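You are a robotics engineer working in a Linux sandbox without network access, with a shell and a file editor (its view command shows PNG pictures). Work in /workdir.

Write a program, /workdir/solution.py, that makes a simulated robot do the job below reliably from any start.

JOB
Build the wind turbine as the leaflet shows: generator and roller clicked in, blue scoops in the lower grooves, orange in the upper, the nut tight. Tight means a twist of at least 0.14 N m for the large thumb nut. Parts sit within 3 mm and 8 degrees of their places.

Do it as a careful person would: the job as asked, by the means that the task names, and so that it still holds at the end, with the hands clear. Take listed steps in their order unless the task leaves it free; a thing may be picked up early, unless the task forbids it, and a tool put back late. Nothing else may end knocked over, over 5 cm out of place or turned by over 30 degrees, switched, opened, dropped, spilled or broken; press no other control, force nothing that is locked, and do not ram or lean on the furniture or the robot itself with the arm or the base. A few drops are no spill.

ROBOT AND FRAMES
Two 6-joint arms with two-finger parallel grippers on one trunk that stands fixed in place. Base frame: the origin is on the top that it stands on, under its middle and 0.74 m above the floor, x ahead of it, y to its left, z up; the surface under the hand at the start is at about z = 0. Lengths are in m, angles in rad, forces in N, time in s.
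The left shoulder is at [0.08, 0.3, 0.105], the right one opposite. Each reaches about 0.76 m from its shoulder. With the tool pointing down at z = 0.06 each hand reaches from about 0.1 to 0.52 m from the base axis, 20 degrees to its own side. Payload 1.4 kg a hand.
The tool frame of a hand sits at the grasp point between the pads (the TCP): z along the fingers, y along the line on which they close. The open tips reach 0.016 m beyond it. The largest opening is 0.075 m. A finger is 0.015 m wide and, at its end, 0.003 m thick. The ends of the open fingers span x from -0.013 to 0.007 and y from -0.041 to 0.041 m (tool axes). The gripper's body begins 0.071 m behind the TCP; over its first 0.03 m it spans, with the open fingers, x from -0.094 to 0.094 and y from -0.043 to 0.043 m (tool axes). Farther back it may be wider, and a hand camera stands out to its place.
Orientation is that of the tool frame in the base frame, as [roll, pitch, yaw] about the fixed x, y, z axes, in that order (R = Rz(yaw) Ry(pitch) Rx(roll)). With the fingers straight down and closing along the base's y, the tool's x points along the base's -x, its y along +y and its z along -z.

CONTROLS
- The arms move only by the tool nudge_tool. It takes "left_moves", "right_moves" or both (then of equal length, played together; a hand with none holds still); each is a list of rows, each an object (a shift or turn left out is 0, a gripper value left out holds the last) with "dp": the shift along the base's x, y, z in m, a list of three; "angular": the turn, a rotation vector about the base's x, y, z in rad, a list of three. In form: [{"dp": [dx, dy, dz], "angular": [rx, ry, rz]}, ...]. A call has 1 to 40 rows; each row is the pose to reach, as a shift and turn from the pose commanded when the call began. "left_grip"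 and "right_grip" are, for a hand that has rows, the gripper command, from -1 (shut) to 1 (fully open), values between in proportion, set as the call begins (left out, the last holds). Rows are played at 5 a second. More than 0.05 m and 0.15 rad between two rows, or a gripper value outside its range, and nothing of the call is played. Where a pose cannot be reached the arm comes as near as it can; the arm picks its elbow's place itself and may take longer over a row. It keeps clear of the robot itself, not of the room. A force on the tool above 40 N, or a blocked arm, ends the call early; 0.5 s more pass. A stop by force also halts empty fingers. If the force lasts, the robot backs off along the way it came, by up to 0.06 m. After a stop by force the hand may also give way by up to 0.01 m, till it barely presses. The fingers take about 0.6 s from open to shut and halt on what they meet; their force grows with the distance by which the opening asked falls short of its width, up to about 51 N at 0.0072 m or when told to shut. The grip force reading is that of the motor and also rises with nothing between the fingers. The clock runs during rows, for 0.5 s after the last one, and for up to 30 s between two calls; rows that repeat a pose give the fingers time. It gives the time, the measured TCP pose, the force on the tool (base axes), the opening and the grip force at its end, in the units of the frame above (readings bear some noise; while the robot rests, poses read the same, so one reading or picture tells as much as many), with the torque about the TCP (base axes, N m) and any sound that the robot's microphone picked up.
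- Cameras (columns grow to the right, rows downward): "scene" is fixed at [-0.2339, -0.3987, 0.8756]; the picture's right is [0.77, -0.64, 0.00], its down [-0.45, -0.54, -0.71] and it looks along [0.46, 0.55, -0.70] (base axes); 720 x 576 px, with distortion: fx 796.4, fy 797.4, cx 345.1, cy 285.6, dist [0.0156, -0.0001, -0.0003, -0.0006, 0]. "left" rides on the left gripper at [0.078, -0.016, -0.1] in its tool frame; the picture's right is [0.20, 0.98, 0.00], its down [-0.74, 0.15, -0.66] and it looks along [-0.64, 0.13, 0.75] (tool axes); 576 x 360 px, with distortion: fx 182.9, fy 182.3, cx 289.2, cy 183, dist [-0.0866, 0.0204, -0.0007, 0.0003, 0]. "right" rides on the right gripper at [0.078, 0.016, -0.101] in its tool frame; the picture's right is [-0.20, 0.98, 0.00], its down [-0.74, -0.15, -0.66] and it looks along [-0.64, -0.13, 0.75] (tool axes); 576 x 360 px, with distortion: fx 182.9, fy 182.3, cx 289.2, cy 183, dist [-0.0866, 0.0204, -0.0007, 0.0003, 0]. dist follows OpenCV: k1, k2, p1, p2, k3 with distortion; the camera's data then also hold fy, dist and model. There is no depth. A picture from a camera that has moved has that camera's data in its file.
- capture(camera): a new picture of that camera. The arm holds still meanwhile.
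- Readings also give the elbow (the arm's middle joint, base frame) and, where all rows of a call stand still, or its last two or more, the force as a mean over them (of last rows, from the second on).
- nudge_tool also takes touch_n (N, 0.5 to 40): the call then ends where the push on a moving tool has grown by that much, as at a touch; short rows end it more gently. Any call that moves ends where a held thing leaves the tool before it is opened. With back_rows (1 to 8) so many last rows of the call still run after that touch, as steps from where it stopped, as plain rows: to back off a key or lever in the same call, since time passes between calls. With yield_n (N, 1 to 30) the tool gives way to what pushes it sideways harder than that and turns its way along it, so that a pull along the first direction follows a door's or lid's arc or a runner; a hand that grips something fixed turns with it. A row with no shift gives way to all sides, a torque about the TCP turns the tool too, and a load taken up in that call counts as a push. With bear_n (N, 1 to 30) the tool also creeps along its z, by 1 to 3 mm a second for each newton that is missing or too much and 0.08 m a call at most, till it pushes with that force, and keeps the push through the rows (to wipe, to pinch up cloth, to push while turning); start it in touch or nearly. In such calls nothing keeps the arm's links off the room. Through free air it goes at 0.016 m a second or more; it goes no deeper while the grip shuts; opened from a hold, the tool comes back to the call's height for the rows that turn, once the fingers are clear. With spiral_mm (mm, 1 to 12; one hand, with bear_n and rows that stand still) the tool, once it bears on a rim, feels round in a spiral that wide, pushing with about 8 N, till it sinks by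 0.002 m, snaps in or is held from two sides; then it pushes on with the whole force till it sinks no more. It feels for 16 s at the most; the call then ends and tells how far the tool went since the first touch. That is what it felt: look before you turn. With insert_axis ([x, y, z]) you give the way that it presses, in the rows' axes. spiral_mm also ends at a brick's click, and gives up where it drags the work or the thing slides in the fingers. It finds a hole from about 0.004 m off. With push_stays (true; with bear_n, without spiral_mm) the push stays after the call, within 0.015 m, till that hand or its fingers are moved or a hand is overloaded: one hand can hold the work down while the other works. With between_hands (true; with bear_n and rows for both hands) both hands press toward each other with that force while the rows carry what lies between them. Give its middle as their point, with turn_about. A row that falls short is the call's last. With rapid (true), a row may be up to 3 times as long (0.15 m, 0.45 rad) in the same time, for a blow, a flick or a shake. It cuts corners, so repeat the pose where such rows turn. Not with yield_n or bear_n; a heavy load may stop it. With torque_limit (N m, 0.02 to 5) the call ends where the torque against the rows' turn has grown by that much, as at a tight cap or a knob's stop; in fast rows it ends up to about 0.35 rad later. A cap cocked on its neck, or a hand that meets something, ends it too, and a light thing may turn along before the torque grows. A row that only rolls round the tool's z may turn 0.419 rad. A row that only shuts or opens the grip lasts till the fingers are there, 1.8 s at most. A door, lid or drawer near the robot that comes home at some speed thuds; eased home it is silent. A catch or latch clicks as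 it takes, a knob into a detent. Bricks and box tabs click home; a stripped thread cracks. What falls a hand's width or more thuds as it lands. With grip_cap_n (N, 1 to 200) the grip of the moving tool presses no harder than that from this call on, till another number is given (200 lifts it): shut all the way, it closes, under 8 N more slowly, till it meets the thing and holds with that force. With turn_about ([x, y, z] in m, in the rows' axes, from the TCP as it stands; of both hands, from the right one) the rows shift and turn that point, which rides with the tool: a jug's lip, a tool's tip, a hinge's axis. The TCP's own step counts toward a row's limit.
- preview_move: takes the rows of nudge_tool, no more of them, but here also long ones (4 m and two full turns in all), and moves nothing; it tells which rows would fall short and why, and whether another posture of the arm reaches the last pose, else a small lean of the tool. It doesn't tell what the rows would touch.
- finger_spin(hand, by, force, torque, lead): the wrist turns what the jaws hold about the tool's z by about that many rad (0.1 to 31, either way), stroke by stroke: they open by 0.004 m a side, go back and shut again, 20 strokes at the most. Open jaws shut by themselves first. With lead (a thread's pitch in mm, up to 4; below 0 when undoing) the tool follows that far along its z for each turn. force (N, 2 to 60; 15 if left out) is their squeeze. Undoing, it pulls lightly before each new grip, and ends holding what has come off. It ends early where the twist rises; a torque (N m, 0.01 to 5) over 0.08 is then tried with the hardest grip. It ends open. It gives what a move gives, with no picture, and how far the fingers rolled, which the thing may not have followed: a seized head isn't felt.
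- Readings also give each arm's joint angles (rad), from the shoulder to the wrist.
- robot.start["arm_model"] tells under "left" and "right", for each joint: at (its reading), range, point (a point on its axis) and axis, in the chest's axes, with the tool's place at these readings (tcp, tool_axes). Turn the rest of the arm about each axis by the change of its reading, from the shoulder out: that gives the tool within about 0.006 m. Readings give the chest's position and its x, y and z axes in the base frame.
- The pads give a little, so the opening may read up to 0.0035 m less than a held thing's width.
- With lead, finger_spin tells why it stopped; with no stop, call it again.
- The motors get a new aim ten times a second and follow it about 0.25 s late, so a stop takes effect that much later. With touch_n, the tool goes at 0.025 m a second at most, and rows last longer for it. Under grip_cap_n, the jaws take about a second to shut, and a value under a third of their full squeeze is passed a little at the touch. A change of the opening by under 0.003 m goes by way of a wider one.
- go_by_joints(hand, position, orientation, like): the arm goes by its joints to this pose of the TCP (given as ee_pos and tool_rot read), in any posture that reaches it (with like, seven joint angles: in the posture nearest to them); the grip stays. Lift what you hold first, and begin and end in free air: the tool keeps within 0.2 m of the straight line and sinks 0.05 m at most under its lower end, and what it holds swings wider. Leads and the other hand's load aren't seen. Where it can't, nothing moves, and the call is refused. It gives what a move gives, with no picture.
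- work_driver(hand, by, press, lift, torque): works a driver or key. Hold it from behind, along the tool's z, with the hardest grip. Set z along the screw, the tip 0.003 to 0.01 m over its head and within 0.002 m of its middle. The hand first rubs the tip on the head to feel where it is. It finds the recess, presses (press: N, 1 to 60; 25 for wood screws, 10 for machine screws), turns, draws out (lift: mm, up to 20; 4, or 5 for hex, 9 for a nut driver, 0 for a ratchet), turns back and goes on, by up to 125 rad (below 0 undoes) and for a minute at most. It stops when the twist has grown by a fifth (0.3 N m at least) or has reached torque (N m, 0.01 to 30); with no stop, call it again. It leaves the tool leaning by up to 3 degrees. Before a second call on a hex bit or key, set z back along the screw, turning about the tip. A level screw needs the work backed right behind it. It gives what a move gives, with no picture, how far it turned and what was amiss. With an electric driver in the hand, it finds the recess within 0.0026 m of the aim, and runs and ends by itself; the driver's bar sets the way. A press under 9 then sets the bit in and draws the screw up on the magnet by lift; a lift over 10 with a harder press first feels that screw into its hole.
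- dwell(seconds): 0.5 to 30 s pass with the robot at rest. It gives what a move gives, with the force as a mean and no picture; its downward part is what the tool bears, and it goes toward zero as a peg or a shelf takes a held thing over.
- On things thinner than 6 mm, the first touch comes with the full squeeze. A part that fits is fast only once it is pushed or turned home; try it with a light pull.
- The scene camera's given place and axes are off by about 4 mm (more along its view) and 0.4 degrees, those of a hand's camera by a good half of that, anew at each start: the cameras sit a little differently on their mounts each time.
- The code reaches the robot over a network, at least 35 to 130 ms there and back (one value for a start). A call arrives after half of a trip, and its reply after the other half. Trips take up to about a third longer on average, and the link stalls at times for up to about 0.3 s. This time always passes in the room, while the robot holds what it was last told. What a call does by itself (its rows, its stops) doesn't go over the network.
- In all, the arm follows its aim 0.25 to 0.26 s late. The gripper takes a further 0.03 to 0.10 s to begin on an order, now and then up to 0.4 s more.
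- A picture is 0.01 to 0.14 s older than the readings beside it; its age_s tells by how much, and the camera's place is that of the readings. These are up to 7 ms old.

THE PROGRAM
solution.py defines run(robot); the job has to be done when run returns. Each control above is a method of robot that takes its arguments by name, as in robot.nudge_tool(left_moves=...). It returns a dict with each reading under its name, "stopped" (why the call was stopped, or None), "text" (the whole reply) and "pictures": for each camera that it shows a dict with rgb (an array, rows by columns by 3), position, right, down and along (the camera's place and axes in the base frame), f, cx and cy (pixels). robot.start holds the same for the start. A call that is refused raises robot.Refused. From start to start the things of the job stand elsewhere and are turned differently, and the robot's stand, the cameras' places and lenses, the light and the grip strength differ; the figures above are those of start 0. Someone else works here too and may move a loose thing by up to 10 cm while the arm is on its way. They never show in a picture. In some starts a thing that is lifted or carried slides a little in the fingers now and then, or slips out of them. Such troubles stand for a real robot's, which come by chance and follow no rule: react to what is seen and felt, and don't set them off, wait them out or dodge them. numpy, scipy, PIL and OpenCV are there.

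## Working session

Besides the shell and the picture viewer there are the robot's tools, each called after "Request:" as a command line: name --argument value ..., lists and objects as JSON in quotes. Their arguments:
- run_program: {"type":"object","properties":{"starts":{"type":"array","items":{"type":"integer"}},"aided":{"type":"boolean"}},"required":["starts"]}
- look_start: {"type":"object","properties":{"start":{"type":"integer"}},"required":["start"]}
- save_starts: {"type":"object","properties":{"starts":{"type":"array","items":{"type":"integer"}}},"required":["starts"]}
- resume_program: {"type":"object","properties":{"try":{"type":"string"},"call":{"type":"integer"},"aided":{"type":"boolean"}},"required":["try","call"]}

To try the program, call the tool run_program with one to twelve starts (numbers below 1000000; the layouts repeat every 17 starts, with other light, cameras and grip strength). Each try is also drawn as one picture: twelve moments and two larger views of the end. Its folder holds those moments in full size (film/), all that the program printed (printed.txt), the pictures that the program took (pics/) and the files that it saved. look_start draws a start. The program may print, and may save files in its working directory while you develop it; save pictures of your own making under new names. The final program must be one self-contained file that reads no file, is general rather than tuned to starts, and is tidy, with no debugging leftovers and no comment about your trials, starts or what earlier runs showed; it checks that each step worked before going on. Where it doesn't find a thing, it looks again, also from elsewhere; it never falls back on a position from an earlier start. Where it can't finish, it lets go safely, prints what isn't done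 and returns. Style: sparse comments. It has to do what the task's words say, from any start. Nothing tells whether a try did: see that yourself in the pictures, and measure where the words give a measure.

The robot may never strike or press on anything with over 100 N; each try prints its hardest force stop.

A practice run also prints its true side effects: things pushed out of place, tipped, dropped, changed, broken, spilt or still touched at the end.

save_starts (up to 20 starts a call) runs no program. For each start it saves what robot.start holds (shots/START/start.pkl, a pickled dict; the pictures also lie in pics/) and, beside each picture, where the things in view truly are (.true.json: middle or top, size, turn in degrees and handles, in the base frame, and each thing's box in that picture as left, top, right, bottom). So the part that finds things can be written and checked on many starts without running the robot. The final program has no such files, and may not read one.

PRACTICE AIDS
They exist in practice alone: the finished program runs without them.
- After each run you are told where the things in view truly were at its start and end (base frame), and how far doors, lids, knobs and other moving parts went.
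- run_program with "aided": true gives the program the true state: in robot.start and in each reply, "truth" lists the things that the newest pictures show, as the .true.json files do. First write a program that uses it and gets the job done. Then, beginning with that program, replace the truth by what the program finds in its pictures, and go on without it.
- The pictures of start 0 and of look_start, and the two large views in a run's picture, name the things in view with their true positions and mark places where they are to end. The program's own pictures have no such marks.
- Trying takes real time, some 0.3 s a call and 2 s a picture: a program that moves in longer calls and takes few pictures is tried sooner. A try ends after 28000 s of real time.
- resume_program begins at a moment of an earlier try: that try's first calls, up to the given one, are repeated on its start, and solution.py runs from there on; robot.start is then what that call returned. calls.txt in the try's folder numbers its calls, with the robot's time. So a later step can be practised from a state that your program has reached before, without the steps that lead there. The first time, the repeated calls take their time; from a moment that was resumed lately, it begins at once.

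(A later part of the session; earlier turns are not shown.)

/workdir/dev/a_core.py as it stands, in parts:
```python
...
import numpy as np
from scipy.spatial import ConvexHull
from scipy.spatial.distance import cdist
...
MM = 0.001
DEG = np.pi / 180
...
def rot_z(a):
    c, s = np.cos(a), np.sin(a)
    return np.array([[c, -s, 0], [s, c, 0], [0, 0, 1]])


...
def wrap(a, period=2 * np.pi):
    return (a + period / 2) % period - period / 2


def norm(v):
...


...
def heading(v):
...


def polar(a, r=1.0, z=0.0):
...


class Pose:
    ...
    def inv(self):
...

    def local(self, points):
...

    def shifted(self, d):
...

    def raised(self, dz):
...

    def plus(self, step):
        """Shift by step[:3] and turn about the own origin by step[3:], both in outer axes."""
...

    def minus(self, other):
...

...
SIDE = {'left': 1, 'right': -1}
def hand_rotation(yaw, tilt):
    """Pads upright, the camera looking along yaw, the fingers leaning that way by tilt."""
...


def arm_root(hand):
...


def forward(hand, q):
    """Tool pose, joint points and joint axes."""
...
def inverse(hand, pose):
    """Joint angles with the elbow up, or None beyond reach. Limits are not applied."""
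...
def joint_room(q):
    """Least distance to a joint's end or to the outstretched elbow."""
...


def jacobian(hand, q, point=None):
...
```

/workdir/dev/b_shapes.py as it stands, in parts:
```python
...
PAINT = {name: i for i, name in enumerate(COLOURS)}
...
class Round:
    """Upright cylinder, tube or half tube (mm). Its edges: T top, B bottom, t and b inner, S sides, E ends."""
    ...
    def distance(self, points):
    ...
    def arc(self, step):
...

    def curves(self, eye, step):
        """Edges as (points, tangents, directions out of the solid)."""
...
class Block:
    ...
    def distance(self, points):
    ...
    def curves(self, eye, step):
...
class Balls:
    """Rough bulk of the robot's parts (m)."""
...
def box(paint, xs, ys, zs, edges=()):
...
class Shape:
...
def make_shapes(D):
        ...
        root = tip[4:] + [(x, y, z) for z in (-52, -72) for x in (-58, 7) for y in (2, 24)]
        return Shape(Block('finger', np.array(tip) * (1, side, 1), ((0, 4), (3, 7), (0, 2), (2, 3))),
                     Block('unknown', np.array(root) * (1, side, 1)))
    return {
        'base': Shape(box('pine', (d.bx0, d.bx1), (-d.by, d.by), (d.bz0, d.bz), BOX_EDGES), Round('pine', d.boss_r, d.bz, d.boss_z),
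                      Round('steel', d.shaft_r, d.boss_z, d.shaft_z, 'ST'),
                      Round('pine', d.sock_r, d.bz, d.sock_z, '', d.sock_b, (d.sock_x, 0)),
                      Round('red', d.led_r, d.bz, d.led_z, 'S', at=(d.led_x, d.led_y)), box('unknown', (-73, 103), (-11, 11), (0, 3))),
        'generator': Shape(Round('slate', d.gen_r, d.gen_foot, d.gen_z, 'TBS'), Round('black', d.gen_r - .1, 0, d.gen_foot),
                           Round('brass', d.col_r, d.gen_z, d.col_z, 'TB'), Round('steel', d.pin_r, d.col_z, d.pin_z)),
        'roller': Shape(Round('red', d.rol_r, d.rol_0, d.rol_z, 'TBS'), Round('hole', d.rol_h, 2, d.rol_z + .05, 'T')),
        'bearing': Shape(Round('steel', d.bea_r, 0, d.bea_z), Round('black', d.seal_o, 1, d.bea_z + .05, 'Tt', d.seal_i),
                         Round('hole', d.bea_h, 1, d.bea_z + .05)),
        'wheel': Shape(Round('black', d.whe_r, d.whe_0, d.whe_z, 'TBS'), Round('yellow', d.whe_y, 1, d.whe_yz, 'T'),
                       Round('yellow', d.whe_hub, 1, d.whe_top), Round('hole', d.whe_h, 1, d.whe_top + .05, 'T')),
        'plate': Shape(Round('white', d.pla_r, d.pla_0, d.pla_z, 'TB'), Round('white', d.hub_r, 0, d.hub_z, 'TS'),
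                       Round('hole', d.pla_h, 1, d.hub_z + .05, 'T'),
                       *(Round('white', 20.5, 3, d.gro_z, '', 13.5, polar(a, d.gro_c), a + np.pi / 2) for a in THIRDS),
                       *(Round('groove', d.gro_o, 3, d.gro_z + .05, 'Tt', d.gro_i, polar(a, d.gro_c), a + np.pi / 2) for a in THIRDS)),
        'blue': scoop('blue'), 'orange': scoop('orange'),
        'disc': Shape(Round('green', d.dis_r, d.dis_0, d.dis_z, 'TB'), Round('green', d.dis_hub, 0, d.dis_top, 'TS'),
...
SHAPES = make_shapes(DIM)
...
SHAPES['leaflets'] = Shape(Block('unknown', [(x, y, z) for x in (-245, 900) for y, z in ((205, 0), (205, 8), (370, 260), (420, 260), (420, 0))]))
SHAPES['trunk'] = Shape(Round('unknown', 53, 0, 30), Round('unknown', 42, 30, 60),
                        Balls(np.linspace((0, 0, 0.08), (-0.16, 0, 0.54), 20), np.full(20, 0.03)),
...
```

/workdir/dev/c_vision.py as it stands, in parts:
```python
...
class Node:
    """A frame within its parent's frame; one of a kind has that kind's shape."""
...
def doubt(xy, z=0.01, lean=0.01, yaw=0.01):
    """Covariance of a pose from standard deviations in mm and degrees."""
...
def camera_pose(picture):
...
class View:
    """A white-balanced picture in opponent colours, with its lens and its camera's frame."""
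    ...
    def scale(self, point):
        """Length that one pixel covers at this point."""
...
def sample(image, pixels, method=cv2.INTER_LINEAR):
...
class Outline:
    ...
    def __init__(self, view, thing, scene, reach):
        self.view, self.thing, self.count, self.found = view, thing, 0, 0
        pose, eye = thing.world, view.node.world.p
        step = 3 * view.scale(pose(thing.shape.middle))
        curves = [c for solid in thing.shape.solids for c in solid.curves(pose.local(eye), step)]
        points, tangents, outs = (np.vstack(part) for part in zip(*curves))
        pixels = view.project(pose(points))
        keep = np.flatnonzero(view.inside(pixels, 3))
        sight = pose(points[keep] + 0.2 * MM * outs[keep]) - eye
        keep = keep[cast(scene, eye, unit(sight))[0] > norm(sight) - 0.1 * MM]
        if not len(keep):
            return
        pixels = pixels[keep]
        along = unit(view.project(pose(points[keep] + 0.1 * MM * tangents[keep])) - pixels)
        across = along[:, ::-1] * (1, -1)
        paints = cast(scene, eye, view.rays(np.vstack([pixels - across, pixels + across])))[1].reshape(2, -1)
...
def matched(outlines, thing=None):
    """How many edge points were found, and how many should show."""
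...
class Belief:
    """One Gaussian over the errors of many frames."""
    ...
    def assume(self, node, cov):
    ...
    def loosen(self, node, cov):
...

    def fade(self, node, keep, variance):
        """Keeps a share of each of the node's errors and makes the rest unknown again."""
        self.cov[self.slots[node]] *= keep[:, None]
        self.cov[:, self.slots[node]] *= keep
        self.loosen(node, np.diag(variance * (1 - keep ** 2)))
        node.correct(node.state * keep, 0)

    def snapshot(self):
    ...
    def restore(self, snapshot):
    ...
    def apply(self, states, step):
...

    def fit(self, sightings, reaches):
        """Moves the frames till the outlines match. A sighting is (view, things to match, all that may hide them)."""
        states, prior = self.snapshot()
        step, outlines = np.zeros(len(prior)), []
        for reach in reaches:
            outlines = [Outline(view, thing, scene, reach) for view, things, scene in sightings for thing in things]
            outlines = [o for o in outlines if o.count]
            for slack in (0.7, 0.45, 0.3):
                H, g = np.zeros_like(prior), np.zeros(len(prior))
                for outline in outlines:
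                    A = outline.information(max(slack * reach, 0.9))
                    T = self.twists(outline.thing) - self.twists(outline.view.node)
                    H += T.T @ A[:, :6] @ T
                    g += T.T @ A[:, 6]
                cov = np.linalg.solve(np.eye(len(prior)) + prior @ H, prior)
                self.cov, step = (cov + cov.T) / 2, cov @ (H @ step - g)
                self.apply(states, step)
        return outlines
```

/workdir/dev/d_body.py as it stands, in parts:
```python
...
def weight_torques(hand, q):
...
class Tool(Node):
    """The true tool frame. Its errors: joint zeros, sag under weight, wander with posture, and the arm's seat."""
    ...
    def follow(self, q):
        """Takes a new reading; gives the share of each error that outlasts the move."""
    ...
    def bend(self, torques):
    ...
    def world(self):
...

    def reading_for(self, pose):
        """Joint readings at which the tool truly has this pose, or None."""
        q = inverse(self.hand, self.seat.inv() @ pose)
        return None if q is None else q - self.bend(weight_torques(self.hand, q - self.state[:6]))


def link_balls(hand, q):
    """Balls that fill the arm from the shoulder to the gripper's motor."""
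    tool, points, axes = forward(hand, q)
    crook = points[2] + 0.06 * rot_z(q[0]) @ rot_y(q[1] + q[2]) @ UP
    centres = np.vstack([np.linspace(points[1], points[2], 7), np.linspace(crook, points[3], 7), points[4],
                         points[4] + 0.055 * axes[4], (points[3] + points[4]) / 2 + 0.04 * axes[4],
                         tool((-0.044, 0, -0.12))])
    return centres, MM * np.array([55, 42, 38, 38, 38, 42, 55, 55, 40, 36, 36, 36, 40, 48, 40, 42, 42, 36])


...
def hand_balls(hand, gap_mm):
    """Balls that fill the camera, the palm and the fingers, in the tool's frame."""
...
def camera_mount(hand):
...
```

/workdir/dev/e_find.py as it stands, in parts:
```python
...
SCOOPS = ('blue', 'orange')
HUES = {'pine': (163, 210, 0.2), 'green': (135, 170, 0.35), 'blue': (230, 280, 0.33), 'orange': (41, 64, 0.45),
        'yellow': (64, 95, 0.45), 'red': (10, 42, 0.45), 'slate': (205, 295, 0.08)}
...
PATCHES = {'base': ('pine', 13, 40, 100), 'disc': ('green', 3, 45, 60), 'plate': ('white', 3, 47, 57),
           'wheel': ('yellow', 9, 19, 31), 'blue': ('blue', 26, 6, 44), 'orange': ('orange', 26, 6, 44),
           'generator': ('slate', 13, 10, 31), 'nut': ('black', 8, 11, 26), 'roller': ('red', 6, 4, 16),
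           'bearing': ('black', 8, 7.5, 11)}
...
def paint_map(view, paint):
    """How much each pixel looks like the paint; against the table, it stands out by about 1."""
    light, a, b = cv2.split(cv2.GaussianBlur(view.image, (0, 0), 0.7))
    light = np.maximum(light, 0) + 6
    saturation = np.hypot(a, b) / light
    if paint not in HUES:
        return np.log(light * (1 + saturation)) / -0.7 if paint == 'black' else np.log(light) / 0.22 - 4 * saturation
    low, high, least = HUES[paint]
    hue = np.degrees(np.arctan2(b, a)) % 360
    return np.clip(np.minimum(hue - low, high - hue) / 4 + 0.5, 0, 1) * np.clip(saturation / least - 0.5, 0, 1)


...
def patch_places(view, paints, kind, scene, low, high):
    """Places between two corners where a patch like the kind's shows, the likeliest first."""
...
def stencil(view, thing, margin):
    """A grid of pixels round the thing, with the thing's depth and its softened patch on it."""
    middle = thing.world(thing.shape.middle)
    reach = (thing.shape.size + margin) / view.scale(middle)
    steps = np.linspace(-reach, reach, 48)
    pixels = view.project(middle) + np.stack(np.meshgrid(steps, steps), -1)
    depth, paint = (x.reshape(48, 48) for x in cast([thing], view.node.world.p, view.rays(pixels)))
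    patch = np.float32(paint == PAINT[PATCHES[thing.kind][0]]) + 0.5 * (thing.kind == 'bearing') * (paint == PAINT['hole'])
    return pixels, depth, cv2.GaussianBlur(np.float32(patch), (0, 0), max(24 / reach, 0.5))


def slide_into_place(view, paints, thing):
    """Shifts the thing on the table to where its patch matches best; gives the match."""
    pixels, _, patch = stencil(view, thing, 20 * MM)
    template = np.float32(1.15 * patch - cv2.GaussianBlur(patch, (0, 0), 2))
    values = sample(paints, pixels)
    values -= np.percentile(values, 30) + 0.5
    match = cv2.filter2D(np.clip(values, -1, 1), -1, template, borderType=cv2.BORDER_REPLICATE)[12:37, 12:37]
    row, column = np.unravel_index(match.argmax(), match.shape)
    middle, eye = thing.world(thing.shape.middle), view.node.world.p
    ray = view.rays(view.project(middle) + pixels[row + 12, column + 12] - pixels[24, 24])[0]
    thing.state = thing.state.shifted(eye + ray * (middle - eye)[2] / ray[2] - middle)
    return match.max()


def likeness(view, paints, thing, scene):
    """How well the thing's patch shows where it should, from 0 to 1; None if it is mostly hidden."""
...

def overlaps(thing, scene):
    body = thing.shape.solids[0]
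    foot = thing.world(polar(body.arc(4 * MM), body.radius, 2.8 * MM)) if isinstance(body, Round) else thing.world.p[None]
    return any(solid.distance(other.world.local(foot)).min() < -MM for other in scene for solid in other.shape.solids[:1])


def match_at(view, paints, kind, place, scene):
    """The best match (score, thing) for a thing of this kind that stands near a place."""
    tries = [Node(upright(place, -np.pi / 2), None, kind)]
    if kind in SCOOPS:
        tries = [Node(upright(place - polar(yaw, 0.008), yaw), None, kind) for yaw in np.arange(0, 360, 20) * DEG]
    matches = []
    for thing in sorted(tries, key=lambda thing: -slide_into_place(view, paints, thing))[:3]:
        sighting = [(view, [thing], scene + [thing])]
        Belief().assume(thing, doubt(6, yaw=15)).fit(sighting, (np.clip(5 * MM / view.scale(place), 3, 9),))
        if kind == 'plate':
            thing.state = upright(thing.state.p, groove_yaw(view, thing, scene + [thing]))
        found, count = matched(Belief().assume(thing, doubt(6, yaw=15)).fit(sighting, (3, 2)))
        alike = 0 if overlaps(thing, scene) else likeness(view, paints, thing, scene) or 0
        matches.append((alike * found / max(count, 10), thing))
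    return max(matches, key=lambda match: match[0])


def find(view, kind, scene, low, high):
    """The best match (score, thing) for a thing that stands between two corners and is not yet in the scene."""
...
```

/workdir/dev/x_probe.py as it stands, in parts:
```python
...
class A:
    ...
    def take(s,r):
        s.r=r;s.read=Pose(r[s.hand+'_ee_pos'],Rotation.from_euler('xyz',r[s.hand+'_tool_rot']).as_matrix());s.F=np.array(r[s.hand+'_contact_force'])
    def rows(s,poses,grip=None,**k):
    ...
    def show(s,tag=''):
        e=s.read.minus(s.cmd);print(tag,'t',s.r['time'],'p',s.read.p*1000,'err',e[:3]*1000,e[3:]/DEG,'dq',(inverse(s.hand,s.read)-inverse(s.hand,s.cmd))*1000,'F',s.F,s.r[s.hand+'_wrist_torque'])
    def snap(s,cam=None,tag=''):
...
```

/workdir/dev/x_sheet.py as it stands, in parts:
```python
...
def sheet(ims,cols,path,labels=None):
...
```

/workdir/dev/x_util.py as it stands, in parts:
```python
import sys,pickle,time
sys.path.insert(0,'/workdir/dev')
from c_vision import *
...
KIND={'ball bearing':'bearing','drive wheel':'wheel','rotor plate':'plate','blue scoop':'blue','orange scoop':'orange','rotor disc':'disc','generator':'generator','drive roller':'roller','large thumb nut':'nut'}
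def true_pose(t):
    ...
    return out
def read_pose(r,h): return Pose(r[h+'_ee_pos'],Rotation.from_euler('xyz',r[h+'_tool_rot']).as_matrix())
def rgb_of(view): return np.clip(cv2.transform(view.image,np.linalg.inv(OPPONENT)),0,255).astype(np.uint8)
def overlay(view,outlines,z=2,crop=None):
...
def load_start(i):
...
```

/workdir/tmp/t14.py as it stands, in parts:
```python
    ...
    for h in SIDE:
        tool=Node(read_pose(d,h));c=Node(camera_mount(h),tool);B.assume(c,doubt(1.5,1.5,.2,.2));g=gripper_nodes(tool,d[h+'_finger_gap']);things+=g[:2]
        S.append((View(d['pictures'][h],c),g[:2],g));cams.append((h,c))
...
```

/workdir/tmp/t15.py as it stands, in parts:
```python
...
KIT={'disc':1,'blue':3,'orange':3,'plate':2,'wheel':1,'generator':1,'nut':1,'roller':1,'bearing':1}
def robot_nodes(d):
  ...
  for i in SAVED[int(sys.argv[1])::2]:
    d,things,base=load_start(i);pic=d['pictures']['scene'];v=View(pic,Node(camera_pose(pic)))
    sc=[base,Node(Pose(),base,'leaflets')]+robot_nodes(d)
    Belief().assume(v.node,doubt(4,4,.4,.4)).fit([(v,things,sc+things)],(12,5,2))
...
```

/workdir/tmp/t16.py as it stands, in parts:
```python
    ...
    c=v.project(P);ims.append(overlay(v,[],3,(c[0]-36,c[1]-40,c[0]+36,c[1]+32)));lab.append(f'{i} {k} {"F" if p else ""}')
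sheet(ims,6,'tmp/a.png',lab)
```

```bash
cd /workdir; cat > tmp/t17.py <<'E'
import sys;sys.path.insert(0,'dev');sys.path.insert(0,'tmp')
from t15 import *
for i,k in eval(sys.argv[1]):
    d,things,base=load_start(i);pic=d['pictures']['scene'];v=View(pic,Node(camera_pose(pic)))
    sc=[base,Node(Pose(),base,'leaflets')]+robot_nodes(d)
    Belief().assume(v.node,doubt(4,4,.4,.4)).fit([(v,things,sc+things)],(12,5,2))
    sc+=[t for t in things if list(KIT).index(t.kind)<list(KIT).index(k)]
    pm=paint_map(v,PATCHES[k][0]);print(i,k,[(t.world.p[:2]*1000,likeness(v,pm,t,sc),overlaps(t,sc)) for t in things if t.kind==k])
    for p in itertools.islice(patch_places(v,pm,k,sc,(-.03,base.world.p[1]-.33),(.7,base.world.p[1]+.48)),5):
        s,t=match_at(v,pm,k,p,sc);print('  ',p[:2]*1000,round(s,2),t.world.p[:2]*1000,overlaps(t,sc))
E
python3 tmp/t17.py "[(6,'blue'),(1,'orange'),(6,'plate'),(7,'plate'),(27,'bearing'),(5,'bearing')]"
```

```text
6 blue [(array([267.77, 331.02]), np.float64(0.8474445939651845), False), (array([242.54, 257.91]), np.float64(0.8559223633870208), False), (array([215.81, 158.42]), np.float64(0.9827713867562938), False)]
   [218.5 150.5] 0.98 [215.91 158.55] False
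   [242.5 261.5] 0.81 [243.29 257.99] False
   [266.5 333.5] 0.78 [268.59 332.25] False
   [254.5 308. ] 0.78 [268.6  332.25] False
   [233.5 173. ] 0.98 [215.92 158.55] False
1 orange [(array([266.75, 331.53]), np.float64(0.9772991148244978), False), (array([ 218.79, -121.9 ]), np.float64(0.9680118011825702), False), (array([448.25, -72.53]), np.float64(0.9788301177904083), False)]
   [266.5 341. ] 0.74 [267.11 331.53] False
   [ 205.  -125.5] 0.95 [ 218.44 -121.68] False
   [439. -70.] 0.93 [448.82 -71.79] False
   [284.5 360.5] 0.74 [267.22 331.58] False
   [ 221.5 -104.5] 0.95 [ 218.45 -121.66] False
6 plate [(array([458., 365.]), np.float64(0.7825356793314477), False), (array([473., 187.]), np.float64(0.8658517116336338), False)]
   [471. 184.] 0.84 [473.12 186.64] False
   [459. 367.] 0.02 [492.14 325.12] False
   [487.5  -9.5] 0.0 [530.58   1.23] True
   [454.5 125.5] 0.84 [473.11 186.64] False
   [202.5 355. ] 0.01 [203.91 361.49] False
7 plate [(array([202.,  55.]), np.float64(0.8201807843330918), False), (array([446., 337.]), np.float64(0.6902119848915027), False)]
   [201.   54.5] 0.81 [201.74  55.1 ] False
   [444.  336.5] 0.0 [414.39 365.54] False
   [487.5 -22. ] 0.1 [488.49  53.66] False
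   [ 336.  -116.5] 0.12 [ 337.65 -143.12] False
   [246.   5.] 0.01 [238.91  73.24] False
27 bearing [(array([43., 74.]), np.float64(0.7098510552737043), False)]
   [44.5 75. ] 0.0 [36.01 55.86] False
   [ 320.5 -198. ] 0.0 [ 320.79 -198.  ] False
   [398.5 127.5] 0.0 [406.24 122.51] False
   [ -8. 582.] 0.0 [  6.79 589.81] False
   [482.5 -73.5] 0.02 [482.41 -76.57] False
5 bearing [(array([409., -60.]), np.float64(0.37107262088206444), False)]
   [ 367.  -201.5] 0.0 [ 375.35 -212.25] False
   [154.  -78.5] 0.02 [156.45 -78.02] False
   [410.5 -59. ] 0.03 [404.04 -58.17] False
   [236.5   7. ] 0.02 [236.89   6.63] False
   [257.5  52. ] 0.0 [258.6   51.42] False
```

```bash
cd /workdir; python3 - <<'E'
s=open('dev/e_find.py').read()
s=s.replace("""    values = sample(paints, pixels)
    values -= np.percentile(values, 30) + 0.5
    match = cv2.filter2D(np.clip(values, -1, 1), -1, template, borderType=cv2.BORDER_REPLICATE)[12:37, 12:37]
""","""    match = cv2.filter2D(sample(paints, pixels) - 0.5, -1, template, borderType=cv2.BORDER_REPLICATE)[12:37, 12:37]
""")
s=s.replace("""    matches = []
    for thing in sorted(tries, key=lambda thing: -slide_into_place(view, paints, thing))[:3]:
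""","""    if PATCHES[kind][0] in HUES:
        tries.sort(key=lambda thing: -slide_into_place(view, paints, thing))
    matches = []
    for thing in tries[:3]:
""").replace("(np.clip(5 * MM / view.scale(place), 3, 9),)","(np.clip(min(thing.shape.radius / 4, 5 * MM) / view.scale(place), 2, 9),)")
open('dev/e_find.py','w').write(s)
E
cat >> tmp/t17.py <<'E'
    f=[]
    for j in range(3):
        s,t=find(v,k,sc+f,(-.03,base.world.p[1]-.33),(.7,base.world.p[1]+.48));print(s,t and t.world.p*1000);f+=[t] if t else []
E
python3 tmp/t17.py "[(6,'blue'),(5,'bearing')]"
```

```text
6 blue [(array([267.77, 331.02]), np.float64(0.8474445939651845), False), (array([242.54, 257.91]), np.float64(0.8559223633870208), False), (array([215.81, 158.42]), np.float64(0.9827713867562938), False)]
   [218.5 150.5] 0.98 [215.92 158.54] False
   [242.5 261.5] 0.81 [243.28 257.99] False
   [266.5 333.5] 0.78 [268.58 332.24] False
   [254.5 308. ] 0.78 [268.58 332.25] False
   [233.5 173. ] 0.98 [215.92 158.56] False
0.9815655871443512 [215.92 158.54   0.  ]
0.9842046465599861 [215.87 158.42  -0.  ]
0.9842046465599861 [215.87 158.42  -0.  ]
5 bearing [(array([409., -60.]), np.float64(0.37107262088206444), False)]
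   [ 367.  -201.5] 0.0 [ 366.82 -201.44] False
   [154.  -78.5] 0.02 [156.56 -78.04] False
   [410.5 -59. ] 0.43 [409.49 -60.08] False
   [236.5   7. ] 0.02 [237.3    6.81] False
   [257.5  52. ] 0.0 [258.47  51.62] False
0.42503124226773337 [409.49 -60.08  -0.  ]
0.020216654261756648 [156.56 -78.04   0.  ]
0.022962711606132356 [536.17 -87.07  -0.  ]
```

```bash
cd /workdir; python3 - <<'E'
s=open('dev/e_find.py').read()
a=s.index('def overlaps');b=s.index('def match_at')
s=s[:a]+'''def overlaps(thing, scene):
    if thing.kind == 'base':
        return False
    body = thing.shape.solids[0]
    foot = thing.world(polar(body.arc(MM), body.radius - MM, 2.7 * MM))
    return any(other.shape.solids[0].distance(other.world.local(foot)).min() < 0.5 * MM for other in scene)


'''+s[b:]
open('dev/e_find.py','w').write(s)
E
cat > tmp/t18.py <<'E'
import sys;sys.path.insert(0,'dev');sys.path.insert(0,'tmp')
from t15 import *
ims=[]
for i in (5,22,32,4,84,33):
    k='bearing';d,things,base=load_start(i);pic=d['pictures']['scene'];v=View(pic,Node(camera_pose(pic)))
    sc=[base];Belief().assume(v.node,doubt(4,4,.4,.4)).fit([(v,things,sc+things)],(12,5,2))
    pm=paint_map(v,'black');s,t=match_at(v,pm,k,[t for t in things if t.kind==k][0].world.p,sc)
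    px,dep,pa=stencil(v,t,.002);x=sample(pm,px);print(i,s,likeness(v,pm,t,sc))
    ims.append(cv2.resize(np.uint8(np.clip(np.vstack([pa,x-np.median(x)])*150+60,0,255)),None,fx=4,fy=4)[...,None].repeat(3,2))
sheet(ims,6,'tmp/a.png')
E
python3 tmp/t18.py
```

```text
5 0.42599109545350483 0.42599109545350483
22 0.5655480742326039 0.5655480742326039
32 0.5813107720545627 0.5813107720545627
4 0.5974377387365531 0.5974377387365531
84 0.44698796127461726 0.5959839483661563
33 0.5559123043106158 0.7580622331508398
```

View /workdir/tmp/a.png

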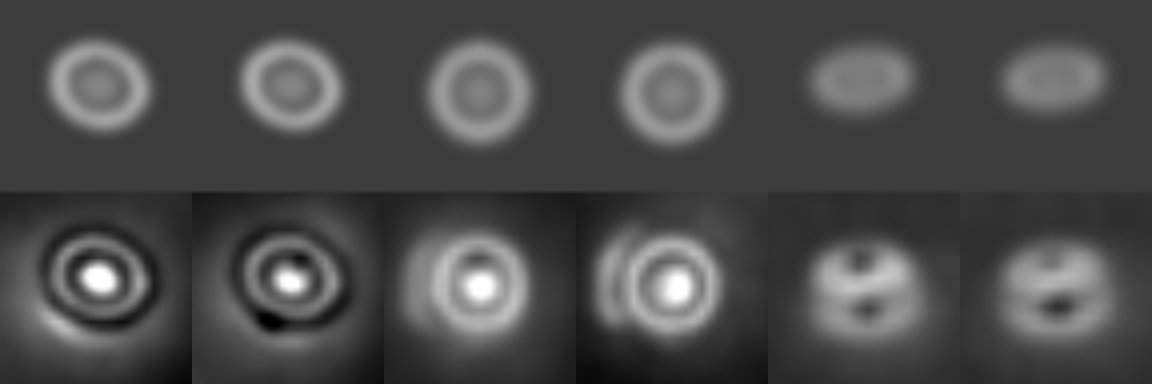

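```bash
cd /workdir; python3 - <<'E'
s=open('dev/b_shapes.py').read()
s=s.replace("Round('hole', d.bea_h, 1, d.bea_z + .05)","Round('black', d.bea_h, 1, d.bea_z + .05)")
s=s.replace("SHAPES['trunk']","SHAPES['wall'] = Shape(box('unknown', (-600, -490), (-600, 600), (0, 900)))\nSHAPES['other kit'] = Shape(box('unknown', (345, 900), (-125, 190), (0, 56)))\nSHAPES['trunk']")
open('dev/b_shapes.py','w').write(s)
s=open('dev/e_find.py').read()
s=s.replace(" + 0.5 * (thing.kind == 'bearing') * (paint == PAINT['hole'])","").replace("cv2.GaussianBlur(np.float32(patch)","cv2.GaussianBlur(patch")
s=s.replace("""    hue = np.degrees""","""    if paint == 'slate':
        saturation = np.minimum(saturation, 0.5 - saturation)
    hue = np.degrees""")
open('dev/e_find.py','w').write(s)
s=open('dev/c_vision.py').read()
s=s.replace("def fit(self, sightings, reaches):","def fit(self, sightings, reaches, guess=0):").replace("""        step, outlines = np.zeros(len(prior)), []
""","""        step, outlines = np.zeros(len(prior)) + guess, []
        self.apply(states, step)
""")
s=s.replace("""        curves = [c for solid in thing.shape.solids for c in solid.curves(pose.local(eye), step)]
""","""        curves = [c for solid in thing.shape.solids for c in solid.curves(pose.local(eye), step)]
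        if not curves:
            return
""")
open('dev/c_vision.py','w').write(s)
s=open('dev/d_body.py').read()
a=s.index('    def reading_for');b=s.index('def link_balls')
s=s[:a]+'''    def angles_for(self, pose):
        return inverse(self.hand, self.seat.inv() @ pose)

    def pose_at(self, angles):
        return self.seat @ forward(self.hand, angles)[0]

    def reading_at(self, angles):
        """The pose that is read when the joints truly stand at these angles."""
        return forward(self.hand, angles - self.bend(weight_torques(self.hand, angles - self.state[:6])))[0]

    def room(self, angles):
        return -1.0 if angles is None else min(joint_room(angles), joint_room(angles - self.state[:6]))


'''+s[b:]
open('dev/d_body.py','w').write(s)
E
cat > dev/f_arm.py <<'E'
from e_find import *


# ------------------------------------------------------------- moving arms

class Setback(Exception):
    """A step did not work out."""


STIFFNESS = np.array([80, 80, 80, 10, 10, 10])
WIDEST = 0.075


class Arm:
    def __init__(self, cell, hand):
        self.cell, self.hand, self.held, self.calibrated = cell, hand, None, False
        self.aim = self.reading = self.pose_in(cell.robot.start)
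        self.tool = Tool(hand, inverse(hand, self.reading))
        self.camera = Node(camera_mount(hand), self.tool)
        self.fingers = [Node(Pose(), self.tool, kind) for kind in ('finger+', 'finger-')]
        self.palm, self.links, self.fittings = Node(Pose(), self.tool, 'palm'), Node(Pose()), Node(Pose(), self.tool)
        cell.belief.assume(self.tool, np.diag(Tool.VARIANCE)).assume(self.camera, doubt(1.8, 2, 0.25, 0.25))
        self.read(cell.robot.start)

    def pose_in(self, reply):
        return Pose(reply[self.hand + '_ee_pos'], Rotation.from_euler('xyz', reply[self.hand + '_tool_rot']).as_matrix())

    def read(self, reply):
        self.reading, self.gap = self.pose_in(reply), reply[self.hand + '_finger_gap']
        self.force, self.torque = (np.array(reply[self.hand + key]) for key in ('_contact_force', '_wrist_torque'))
        self.cell.belief.fade(self.tool, self.tool.follow(inverse(self.hand, self.reading)), Tool.VARIANCE)
        for finger, side in zip(self.fingers, (1, -1)):
            finger.state = Pose((0, side * self.gap / 2, 0))
        self.links.state, self.links.shape = self.tool.seat, Shape(Balls(*link_balls(self.hand, self.tool.angles)))
        centres, radii = hand_balls(self.hand, round(self.gap / MM))
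        behind = centres[:, 2] < -0.06
        self.fittings.shape = Shape(Balls(centres[behind], radii[behind] + 5 * MM))

    def play(self, aims, gap=None, **options):
        """Sends the aims as rows; gives the last reply."""
        if gap is not None:
            options[self.hand + '_grip'] = float(np.clip(2 * gap / WIDEST - 1, -1, 1))
        for first in range(0, len(aims), 40):
            steps = [aim.minus(self.aim) for aim in aims[first:first + 40]]
            options[self.hand + '_moves'] = [{'dp': s[:3].tolist(), 'angular': s[3:].tolist()} for s in steps]
            reply = self.cell.take(self.cell.robot.nudge_tool(**options))
            self.aim = self.reading if reply['stopped'] else self.aim.plus(steps[-1])
            if reply['stopped']:
                break
        return reply

    def ramp(self, aim, speed, start=None):
        """Aims along a straight line."""
        start = start or self.aim
        step = aim.minus(start)
        rows = int(max(norm(step[:3]) / (0.2 * speed), norm(step[3:]) / 0.1)) + 1
        return [start.plus(step * (i + 1) / rows) for i in range(rows)]

    def grip(self, gap, force=200):
        self.play([self.aim] * 4, gap, grip_cap_n=force)

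    def aim_for(self, pose):
        angles = self.tool.angles_for(pose)
        if self.tool.room(angles) < -0.02:
            raise Setback('a pose is out of reach')
        return self.tool.reading_at(angles)

    def slide(self, pose, speed=0.06, rest=1):
        aim = self.aim_for(pose)
        return self.play(self.ramp(aim, speed) + [aim] * rest)

    def trim(self, pose, speed=0.02):
        """A short move that allows for the way in which the tool trails its aim."""
        lag = np.clip(self.aim.minus(self.reading), -LAG_LIMIT, LAG_LIMIT)
        aim = self.aim_for(pose).plus(lag)
        return self.play(self.ramp(aim, speed) + [aim])

    def pushing(self, aim, force, point):
        """The aim with which the soft joints, held at the given aim, put this force on a point."""
        q = inverse(self.hand, aim)
        lever = jacobian(self.hand, self.tool.angles, self.tool.seat.local(point))[:3]
        return forward(self.hand, q + lever.T @ force / STIFFNESS)[0]

    def clearance(self, postures, obstacles, gap=None, load=None):
        """Least distance of the arm and its load from the obstacles in each posture."""
        hand, radii = hand_balls(self.hand, round((self.gap if gap is None else gap) / MM))
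        if load is not None:
            hand, radii = np.vstack([hand, load]), np.r_[radii, np.zeros(len(load))]
        centres, own = [], []
        for angles in postures:
            links, link_radii = link_balls(self.hand, angles)
            balls = forward(self.hand, angles)[0](hand)
            own.append(np.min(Balls(links[:7], link_radii[:7] - 0.01).distance(balls) - radii))
            centres.append(np.vstack([links[3:], balls]))
        radii = np.tile(np.r_[link_radii[3:], radii], len(postures))
        centres = self.tool.seat(np.vstack(centres))
        distance = centres[:, 2] + np.where(radii < 5 * MM, 0.012, 0)
        for thing in obstacles:
            near = np.flatnonzero(norm(centres - thing.world(thing.shape.middle)) < thing.shape.size + radii + 0.03)
            for solid in thing.shape.solids if len(near) else ():
                distance[near] = np.minimum(distance[near], solid.distance(thing.world.local(centres[near])))
        return np.minimum((distance - radii).reshape(len(postures), -1).min(1), own)

    def posture(self, bearing, reach, height, tilt, swivel=0.0):
        spot = arm_root(self.hand) * (1, 1, 0) + polar(bearing, reach, height)
        return inverse(self.hand, Pose(spot, hand_rotation(bearing, tilt) @ rot_z(-swivel)))

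    def route(self, goal):
        """Postures that lead to the goal clear of everything known."""
        start, obstacles = self.tool.angles, self.cell.obstacles(self)
        load = self.held.state(skin(self.held.kind)) if self.held else None
        ends = [self.tool.pose_at(angles) for angles in (start, goal)]
        at_ends = self.clearance([start, goal], obstacles, load=load)
        sides = []
        for angles, pose in zip((start, goal), ends):
            lifted = [self.tool.angles_for(pose.raised(dz)) for dz in (0.03, 0.07, 0.12)]
            lifted += [self.tool.angles_for(pose.shifted(polar(a, 0.07, 0.03))) for a in np.arange(8) * np.pi / 4]
            lifted += [self.posture(angles[0], *stop, angles[5] * share) for stop in STOPS for share in (0, 1)]
            sides.append([q for q in lifted if self.tool.room(q) > 0.02])
        stops = [start, goal] + sides[0] + sides[1]
        lengths = cdist(stops * JOINT_WEIGHTS, stops * JOINT_WEIGHTS) + 0.03
        for margin in (0.025, 0.012):
            costs, clear = lengths.copy(), set()
            while True:
                before = dijkstra(costs, indices=1, return_predecessors=True)[1]
                if before[0] < 0:
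                    break
                path = [0]
                while path[-1] != 1:
                    path.append(before[path[-1]])
                for i, j in set(zip(path, path[1:])) - clear:
                    between = np.linspace(stops[i], stops[j], int(lengths[i, j] / 0.008))
                    spots = np.array([self.tool.pose_at(angles).p for angles in between])
                    eased = [room - 2 * MM + 0.1 * np.maximum(norm(spots - end.p) - 0.03, 0) for room, end in zip(np.minimum(at_ends, 0.7 * at_ends), ends)]
                    if np.any(self.clearance(between, obstacles, load=load) < np.minimum(margin, np.minimum(*eased))):
                        costs[i, j] = costs[j, i] = np.inf
                        break
                    clear.add((i, j))
                else:
                    return [stops[i] for i in path]
        raise Setback('there is no free way for the arm')

    def travel(self, goal):
        """Goes to a pose or posture by a free way."""
        goal = self.tool.angles_for(goal) if isinstance(goal, Pose) else goal
        if self.tool.room(goal) < 0:
            raise Setback('a pose is out of reach')
        path = self.route(goal)
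        aims = self.ramp(self.tool.reading_at(path[0]), 0.1)
        for a, b in zip(path, path[1:]):
            for rows in itertools.count(2):
                s = np.linspace(0, 1, rows + 1)
                leg = [forward(self.hand, a + (b - a) * t)[0] for t in s - 0.08 * np.sin(2 * np.pi * s)]
                steps = np.array([later.minus(earlier) for earlier, later in zip(leg, leg[1:])])
                if norm(steps[:, :3]).max() < 0.04 and norm(steps[:, 3:]).max() < 0.135:
                    break
            aims += [self.tool.reading_at(a + (b - a) * t) for t in (s - 0.08 * np.sin(2 * np.pi * s))[1:]]
        reply = self.play(aims + aims[-1:] * 3)
        if reply['stopped'] or norm(self.tool.world.p - self.tool.pose_at(goal).p) > 0.025:
            raise Setback(f'the arm stopped short ({reply["stopped"]})')


LAG_LIMIT = np.repeat([5 * MM, 1.5 * DEG], 3)
JOINT_WEIGHTS = np.array([0.35, 0.35, 0.3, 0.22, 0.2, 0.2])
STOPS = ((0.2, 0.14, 0.1), (0.24, 0.27, 0.5), (0.36, 0.28, 0.55), (0.33, 0.15, 0.25))


@functools.lru_cache(maxsize=None)
def skin(kind):
    """Points on a part's outer edges."""
    return np.vstack([polar(solid.arc(8 * MM), solid.radius, z)
                      for solid in SHAPES[kind].solids[:2] for z in (solid.z0, solid.z1)])
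E
sed -i 's/^from scipy.spatial import ConvexHull/from scipy.sparse.csgraph import dijkstra\nfrom scipy.spatial import ConvexHull/' dev/a_core.py
cat > dev/g_cell.py <<'E'
from f_arm import *


# ------------------------------------------------------------ the workplace

KIT = {'disc': 1, 'blue': 3, 'orange': 3, 'plate': 2, 'wheel': 1, 'generator': 1, 'nut': 1, 'roller': 1, 'bearing': 1}
GOOD_MATCH = 0.5


class Cell:
    """What is known of the arms, the cameras and the things on the table."""

    def __init__(self, robot):
        self.robot, self.belief = robot, Belief()
        self.scene_camera = Node(camera_pose(robot.start['pictures']['scene']))
        self.belief.assume(self.scene_camera, doubt(3, 4.5, 0.25, 0.25))
        self.arms = [Arm(self, hand) for hand in SIDE]
        self.fixtures, self.bounds = [Node(Pose(), None, 'trunk')], []
        self.base, self.loose, self.fitted = None, [], []

    def take(self, reply):
        for arm in self.arms:
            arm.read(reply)
        return reply

    def things(self):
        return [self.base] * bool(self.base) + self.fitted + self.loose + [arm.held for arm in self.arms if arm.held]

    def obstacles(self, arm):
        others = [node for other in self.arms if other is not arm for node in (other.links, other.fittings, *other.fingers)]
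        return self.fixtures + self.bounds + others + [thing for thing in self.things() if thing is not arm.held]

    def scene(self, view):
        """All that may show in a view."""
        bodies = [node for arm in self.arms for node in (arm.links, arm.palm, *arm.fingers)]
        return self.fixtures + self.things() + bodies + [a.fittings for a in self.arms if a.camera is not view.node]

    def view(self, arm=None):
        name = arm.hand if arm else 'scene'
        return View(self.robot.capture(camera=name)['pictures'][name], arm.camera if arm else self.scene_camera)

    def update(self, views, reaches=(5, 3, 2)):
        """Brings the belief in line with the views; gives the outlines, and the things that are not where expected."""
        things, before = self.things(), self.belief.snapshot()
        outlines = self.belief.fit([(view, things, self.scene(view)) for view in views], reaches)
        odd = []
        for thing in things:
            found, count = matched(outlines, thing)
            if count >= 10 and found < 0.45 * count:
                odd.append(thing)
        if odd:
            self.belief.restore(before)
            kept = [thing for thing in things if thing not in odd]
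            outlines = self.belief.fit([(view, kept, self.scene(view)) for view in views], reaches)
        for part in self.loose:
            self.belief.loosen(part, doubt(0.15, 0, 0, 0.5))
        return outlines, odd

    def look(self, *views, reaches=(5, 3, 2)):
        """Updates the belief, gives up loose parts that have gone, and seeks the missing ones."""
        outlines, odd = self.update(views, reaches)
        self.loose = [part for part in self.loose if part not in odd]
        for view in views:
            self.seek(view)
        return outlines

    def missing(self, kind):
        return KIT[kind] - sum(thing.kind == kind for thing in self.things())

    def seek(self, view):
        low, high = (-0.03, self.base.world.p[1] - 0.45), (0.75, self.base.world.p[1] + 0.48)
        if view.node is not self.scene_camera:
            below = view.node.parent.world.p[:2]
            low, high = np.maximum(low, below - 0.3), np.minimum(high, below + 0.3)
        for kind in KIT:
            while self.missing(kind) and np.all(np.subtract(high, low) > 0.05):
                score, part = find(view, kind, self.scene(view), low, high)
                if score < GOOD_MATCH or score < 0.8 and overlaps(part, self.bounds):
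                    break
                self.add_loose(part, view)

    def add_loose(self, part, view):
        self.belief.forget_all_but(self.things(), KIT)
        self.loose.append(part)
        self.belief.assume(part, doubt(10, yaw=20)).fit([(view, [part], self.scene(view))], (2,))

    def find_base(self, view):
        score, base = find(view, 'base', self.scene(view), (0.1, -0.6), (0.65, 0.75))
        if score > 0.35:
            self.base = base
            self.fixtures.append(Node(Pose(), base, 'leaflets'))
            self.bounds = [Node(Pose(), base, kind) for kind in ('wall', 'other kit')]
            self.belief.assume(base, doubt(10, yaw=5)).fit([(view, [base], self.scene(view))], (4, 2))
            self.seek(view)

    def calibrate(self, arm, view):
        """The first match of a hand's view, which may be off by several degrees."""
        self.belief.fit([(view, arm.fingers, [arm.palm, *arm.fingers])], (6, 3, 2))
        before, results = self.belief.snapshot(), []
        for wrist in [(0, 0, 0), *itertools.product((-0.04, 0.04), repeat=3)]:
            guess = np.zeros(len(self.belief.cov))
            guess[self.belief.slots[arm.tool]][3:6] = wrist
            outlines = self.belief.fit([(view, self.things(), self.scene(view))], (20, 10, 5, 3), guess)
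            found, count = matched(outlines)
            agreeing = sum(o.count >= 15 and o.found > 0.7 * o.count for o in outlines)
            results.append((found / max(count, 1) * (agreeing >= 2), self.belief.snapshot()))
            self.belief.restore(before)
            if results[-1][0] > 0.75:
                break
        share, best = max(results, key=lambda result: result[0])
        if share > 0.6:
            self.belief.restore(best)
            arm.calibrated = True

    def lookouts(self, arm):
        """Postures from which the hand's camera sees the table, those that face the base first."""
        facing = heading(self.base.world.p - arm_root(arm.hand))
        for reach, height, tilt in ((0.2, 0.15, 0.1), (0.34, 0.15, 0.15), (0.27, 0.25, 0.45)):
            for turn in (0, -0.6, 0.6, -1.1, 1.1):
                posture = arm.posture(facing + turn * SIDE[arm.hand], reach, height, tilt, 0.4 * turn)
                if arm.tool.room(posture) > 0.02 and arm.clearance([posture], self.obstacles(arm))[0] > 0.02:
                    yield posture

    def survey(self, arm, done):
        for posture in self.lookouts(arm):
            if done():
                return
            try:
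                arm.travel(posture)
            except Setback:
                continue
            self.look(self.view())
            view = self.view(arm)
            if not arm.calibrated:
                self.calibrate(arm, view)
            if arm.calibrated:
                self.look(view, reaches=(10, 5, 3, 2))
                arm.surveys += 1

    def park(self, arm):
        arm.travel(arm.posture(1.2 * SIDE[arm.hand], 0.26, 0.2, 0.3))

    def complete(self):
        return not any(self.missing(kind) for kind in KIT)

    def explore(self):
        self.find_base(View(self.robot.start['pictures']['scene'], self.scene_camera))
        if not self.base:
            raise Setback('the base is not in sight')
        self.arms.sort(key=lambda arm: norm(self.base.world.p - arm_root(arm.hand)))
        builder, helper = self.arms
        self.park(helper)
        helper.settle()
        self.look(self.view())
        self.survey(builder, lambda: builder.surveys >= 3 and self.complete())
        builder.settle()
E
python3 - <<'E'
s=open('/workdir/dev/f_arm.py').read()
s=s.replace("self.cell, self.hand, self.held, self.calibrated = cell, hand, None, False","self.cell, self.hand, self.held, self.calibrated, self.surveys = cell, hand, None, False, 0")
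s=s.replace("    def ramp(self","""    def settle(self):
        \"\"\"Gives the robot the present aim as an absolute pose, so that both count shifts from the same one.\"\"\"
        self.cell.take(self.cell.robot.go_by_joints(hand=self.hand, position=self.aim.p.tolist(),
                                                    orientation=Rotation.from_matrix(self.aim.R).as_euler('xyz').tolist()))

    def ramp(self""")
open('/workdir/dev/f_arm.py','w').write(s)
s=open('/workdir/dev/c_vision.py').read()
s=s.replace("    def fade(self","""    def forget_all_but(self, things, kinds):
        \"\"\"Drops the frames of these kinds that are no longer among the things.\"\"\"
        kept = {node: slot for node, slot in self.slots.items() if node.kind not in kinds or node in things}
        index = np.r_[tuple(kept.values())]
        self.cov = self.cov[np.ix_(index, index)]
        self.slots = {node: slice(*np.searchsorted(index, (slot.start, slot.stop))) for node, slot in kept.items()}

    def fade(self""")
open('/workdir/dev/c_vision.py','w').write(s)
E
cat > dev/x_dev.py <<'E'
import os
os.environ['OPENBLAS_NUM_THREADS']='1'
from x_util import *
import g_cell
from g_cell import *
class Tap:
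    def __init__(s,robot,n=0): s.r=robot;s.start=robot.start;s.Refused=robot.Refused;s.n=n;s.t=robot.start.get('time',0);s.truth=robot.start.get('truth') or [];s.last=robot.start
    def __getattr__(s,name):
        if name.startswith('_') or name=='r': raise AttributeError(name)
        def call(**k):
            s.n+=1;r=getattr(s.r,name)(**k);s.t=r.get('time',s.t)
            if name=='capture': s.truth=(s.truth if s.prev=='capture' else [])+(r.get('truth') or [])
            else: s.last=r
            s.prev=name
            extra=[l for l in r['text'].split('\n') if l and not l.startswith(('time','left_','right_','chest'))] if name!='capture' else []
            if extra: print(f'  [{s.n} t{s.t}]',' | '.join(extra)[:300])
            return r
        return call
    prev=''
def err(cell,t):
    c=[x for x in cell.robot.truth if KIND.get(x['name'])==t.kind]
    if not c: return None
    mid=t.world((.009*(t.kind in SCOOPS),0,t.shape.height/2))
    x=min(c,key=lambda x:norm(mid-x['centre']))
    if norm(mid-x['centre'])>.03 and len(c)<KIT[t.kind]: return None
    e=list(((mid-x['centre'])*1000).round(1))
    if t.kind in('plate',)+SCOOPS: e.append(round(wrap(t.world.yaw-true_pose(x).yaw,2*np.pi/(3 if t.kind=='plate' else 1))/DEG,1))
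    return '('+' '.join(f'{v:g}' for v in e)+(f' tilt {x["tilt"]}/{t.world.lean/DEG:.1f}' if x['tilt'] or t.world.lean>.01 else '')+')'
_update=Cell.update
VERBOSE=[0]
def update(self,views,reaches=(5,3,2)):
    t0=time.time();o,odd=_update(self,views,reaches);r=self.robot
    for v in views: cv2.imwrite(f'v{r.n:04d}_{"s" if v.node is self.scene_camera else "h"}.jpg',overlay(v,o,2)[...,::-1] if v.node is self.scene_camera else overlay(v,o,2)[::-1,::-1,::-1])
    if odd or VERBOSE[0]: print(f'  [{r.n} t{r.t}] look',matched(o),f'{time.time()-t0:.1f}s','ODD' if odd else '',*[f'{t.kind}{err(self,t)}' for t in odd])
    return o,odd
Cell.update=update
_add=Cell.add_loose
def add_loose(self,part,view):
    _add(self,part,view);print(f'  [{self.robot.n}] found',part.kind,(part.world.p[:2]*1000).round(),err(self,part))
Cell.add_loose=add_loose
def save(job,tag):
    cell=getattr(job,'cell',job);r=cell.robot;cell.robot=None
    pickle.dump((job,r.n),open(f'state_{tag}.pkl','wb'));cell.robot=r;print(f'SAVED {tag} at call {r.n} t{r.t}')
def load(robot,path):
    job,n=pickle.load(open('/workdir/runs/'+path+'.pkl','rb'));cell=getattr(job,'cell',job);cell.robot=Tap(robot,n)
    for t in cell.things()+cell.fixtures+cell.bounds: t.shape=SHAPES[t.kind]
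    return job
def report(cell): print('errors',*[f'{t.kind}{err(cell,t)}' for t in cell.things()[1:]])
E
cat > solution.py <<'E'
import sys
sys.path.insert(0,'/workdir/dev')
from x_dev import *
def run(robot):
    VERBOSE[0]=1;t0=time.time()
    cell=Cell(Tap(robot));cell.explore();cell.look(cell.view());report(cell);print(time.time()-t0,time.process_time())
    L=cell.arms[0];print(L.tool.state.reshape(4,6)*1000,cell.base.world.p*1000,cell.base.world.yaw/DEG)
    save(cell,'explored')
    for p,t in (((-.06,.17,.07),30),((-.03,.20,.10),40),((-.0,.215,.13),45)):
        try: L.travel(Pose(cell.base.world(p),hand_rotation(-.15,t*DEG)));cell.view(L)
        except Setback as e: print(e)
E
```

```text
(no output)
```

Request:
run_program --starts '[2]' --aided true

```text
start 2: the program crashed; ended at 0 s after 0 calls; force stops 0; side effects: none; picture: runs/010_start2/film.png
truly, at the start (base frame, m): ball bearing middle [0.453, 0.048, 0.004], turned -138.0 degrees; drive wheel middle [0.301, 0.447, 0.007], turned 47.0 degrees; rotor plate middle [0.43, 0.562, 0.028], turned 43.0 degrees; blue scoop middle [0.215, 0.33, 0.026], turned -89.0 degrees; blue scoop middle [0.299, 0.136, 0.026], turned -77.0 degrees; blue scoop middle [0.243, 0.107, 0.026], turned 19.0 degrees; rotor plate middle [0.447, 0.313, 0.028], turned 71.0 degrees; orange scoop middle [0.186, 0.186, 0.026], turned -130.0 degrees; orange scoop middle [0.356, 0.008, 0.026], turned 7.0 degrees; orange scoop middle [0.225, -0.073, 0.026], turned -73.0 degrees; rotor disc middle [0.148, 0.512, 0.007], turned -154.0 degrees; generator middle [0.386, 0.423, 0.018], turned 70.0 degrees; drive roller middle [0.235, 0.19, 0.006], turned -129.0 degrees; large thumb nut middle [0.392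, 0.088, 0.008], turned -149.0 degrees; axle keeper middle [0.395, -0.22, 0.005], turned -90.0 degrees; buggy chassis middle [0.455, -0.41, 0.028], turned -90.0 degrees
truly, at the end (base frame, m): ball bearing middle [0.453, 0.048, 0.004], turned -138.0 degrees; drive wheel middle [0.301, 0.447, 0.007], turned 47.0 degrees; rotor plate middle [0.43, 0.562, 0.028], turned 43.0 degrees; blue scoop middle [0.215, 0.33, 0.026], turned -89.0 degrees; blue scoop middle [0.299, 0.136, 0.026], turned -77.0 degrees; blue scoop middle [0.243, 0.107, 0.026], turned 19.0 degrees; rotor plate middle [0.447, 0.313, 0.028], turned 71.0 degrees; orange scoop middle [0.186, 0.186, 0.026], turned -130.0 degrees; orange scoop middle [0.356, 0.008, 0.026], turned 7.0 degrees; orange scoop middle [0.225, -0.073, 0.026], turned -73.0 degrees; rotor disc middle [0.148, 0.512, 0.007], turned -154.0 degrees; generator middle [0.386, 0.423, 0.018], turned 70.0 degrees; drive roller middle [0.235, 0.19, 0.006], turned -129.0 degrees; large thumb nut middle [0.392, 0.088, 0.008], turned -149.0 degrees; axle keeper middle [0.395, -0.22, 0.005], turned -90.0 degrees; buggy chassis middle [0.455, -0.41, 0.028], turned -90.0 degrees
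Traceback (most recent call last):
  File "solution.py", line 6, in run
    cell=Cell(Tap(robot));cell.explore();cell.look(cell.view());report(cell);print(time.time()-t0,time.process_time())
                          ~~~~~~~~~~~~^^
  File "/workdir/dev/g_cell.py", line 149, in explore
    raise Setback('the base is not in sight')
f_arm.Setback: the base is not in sight
```

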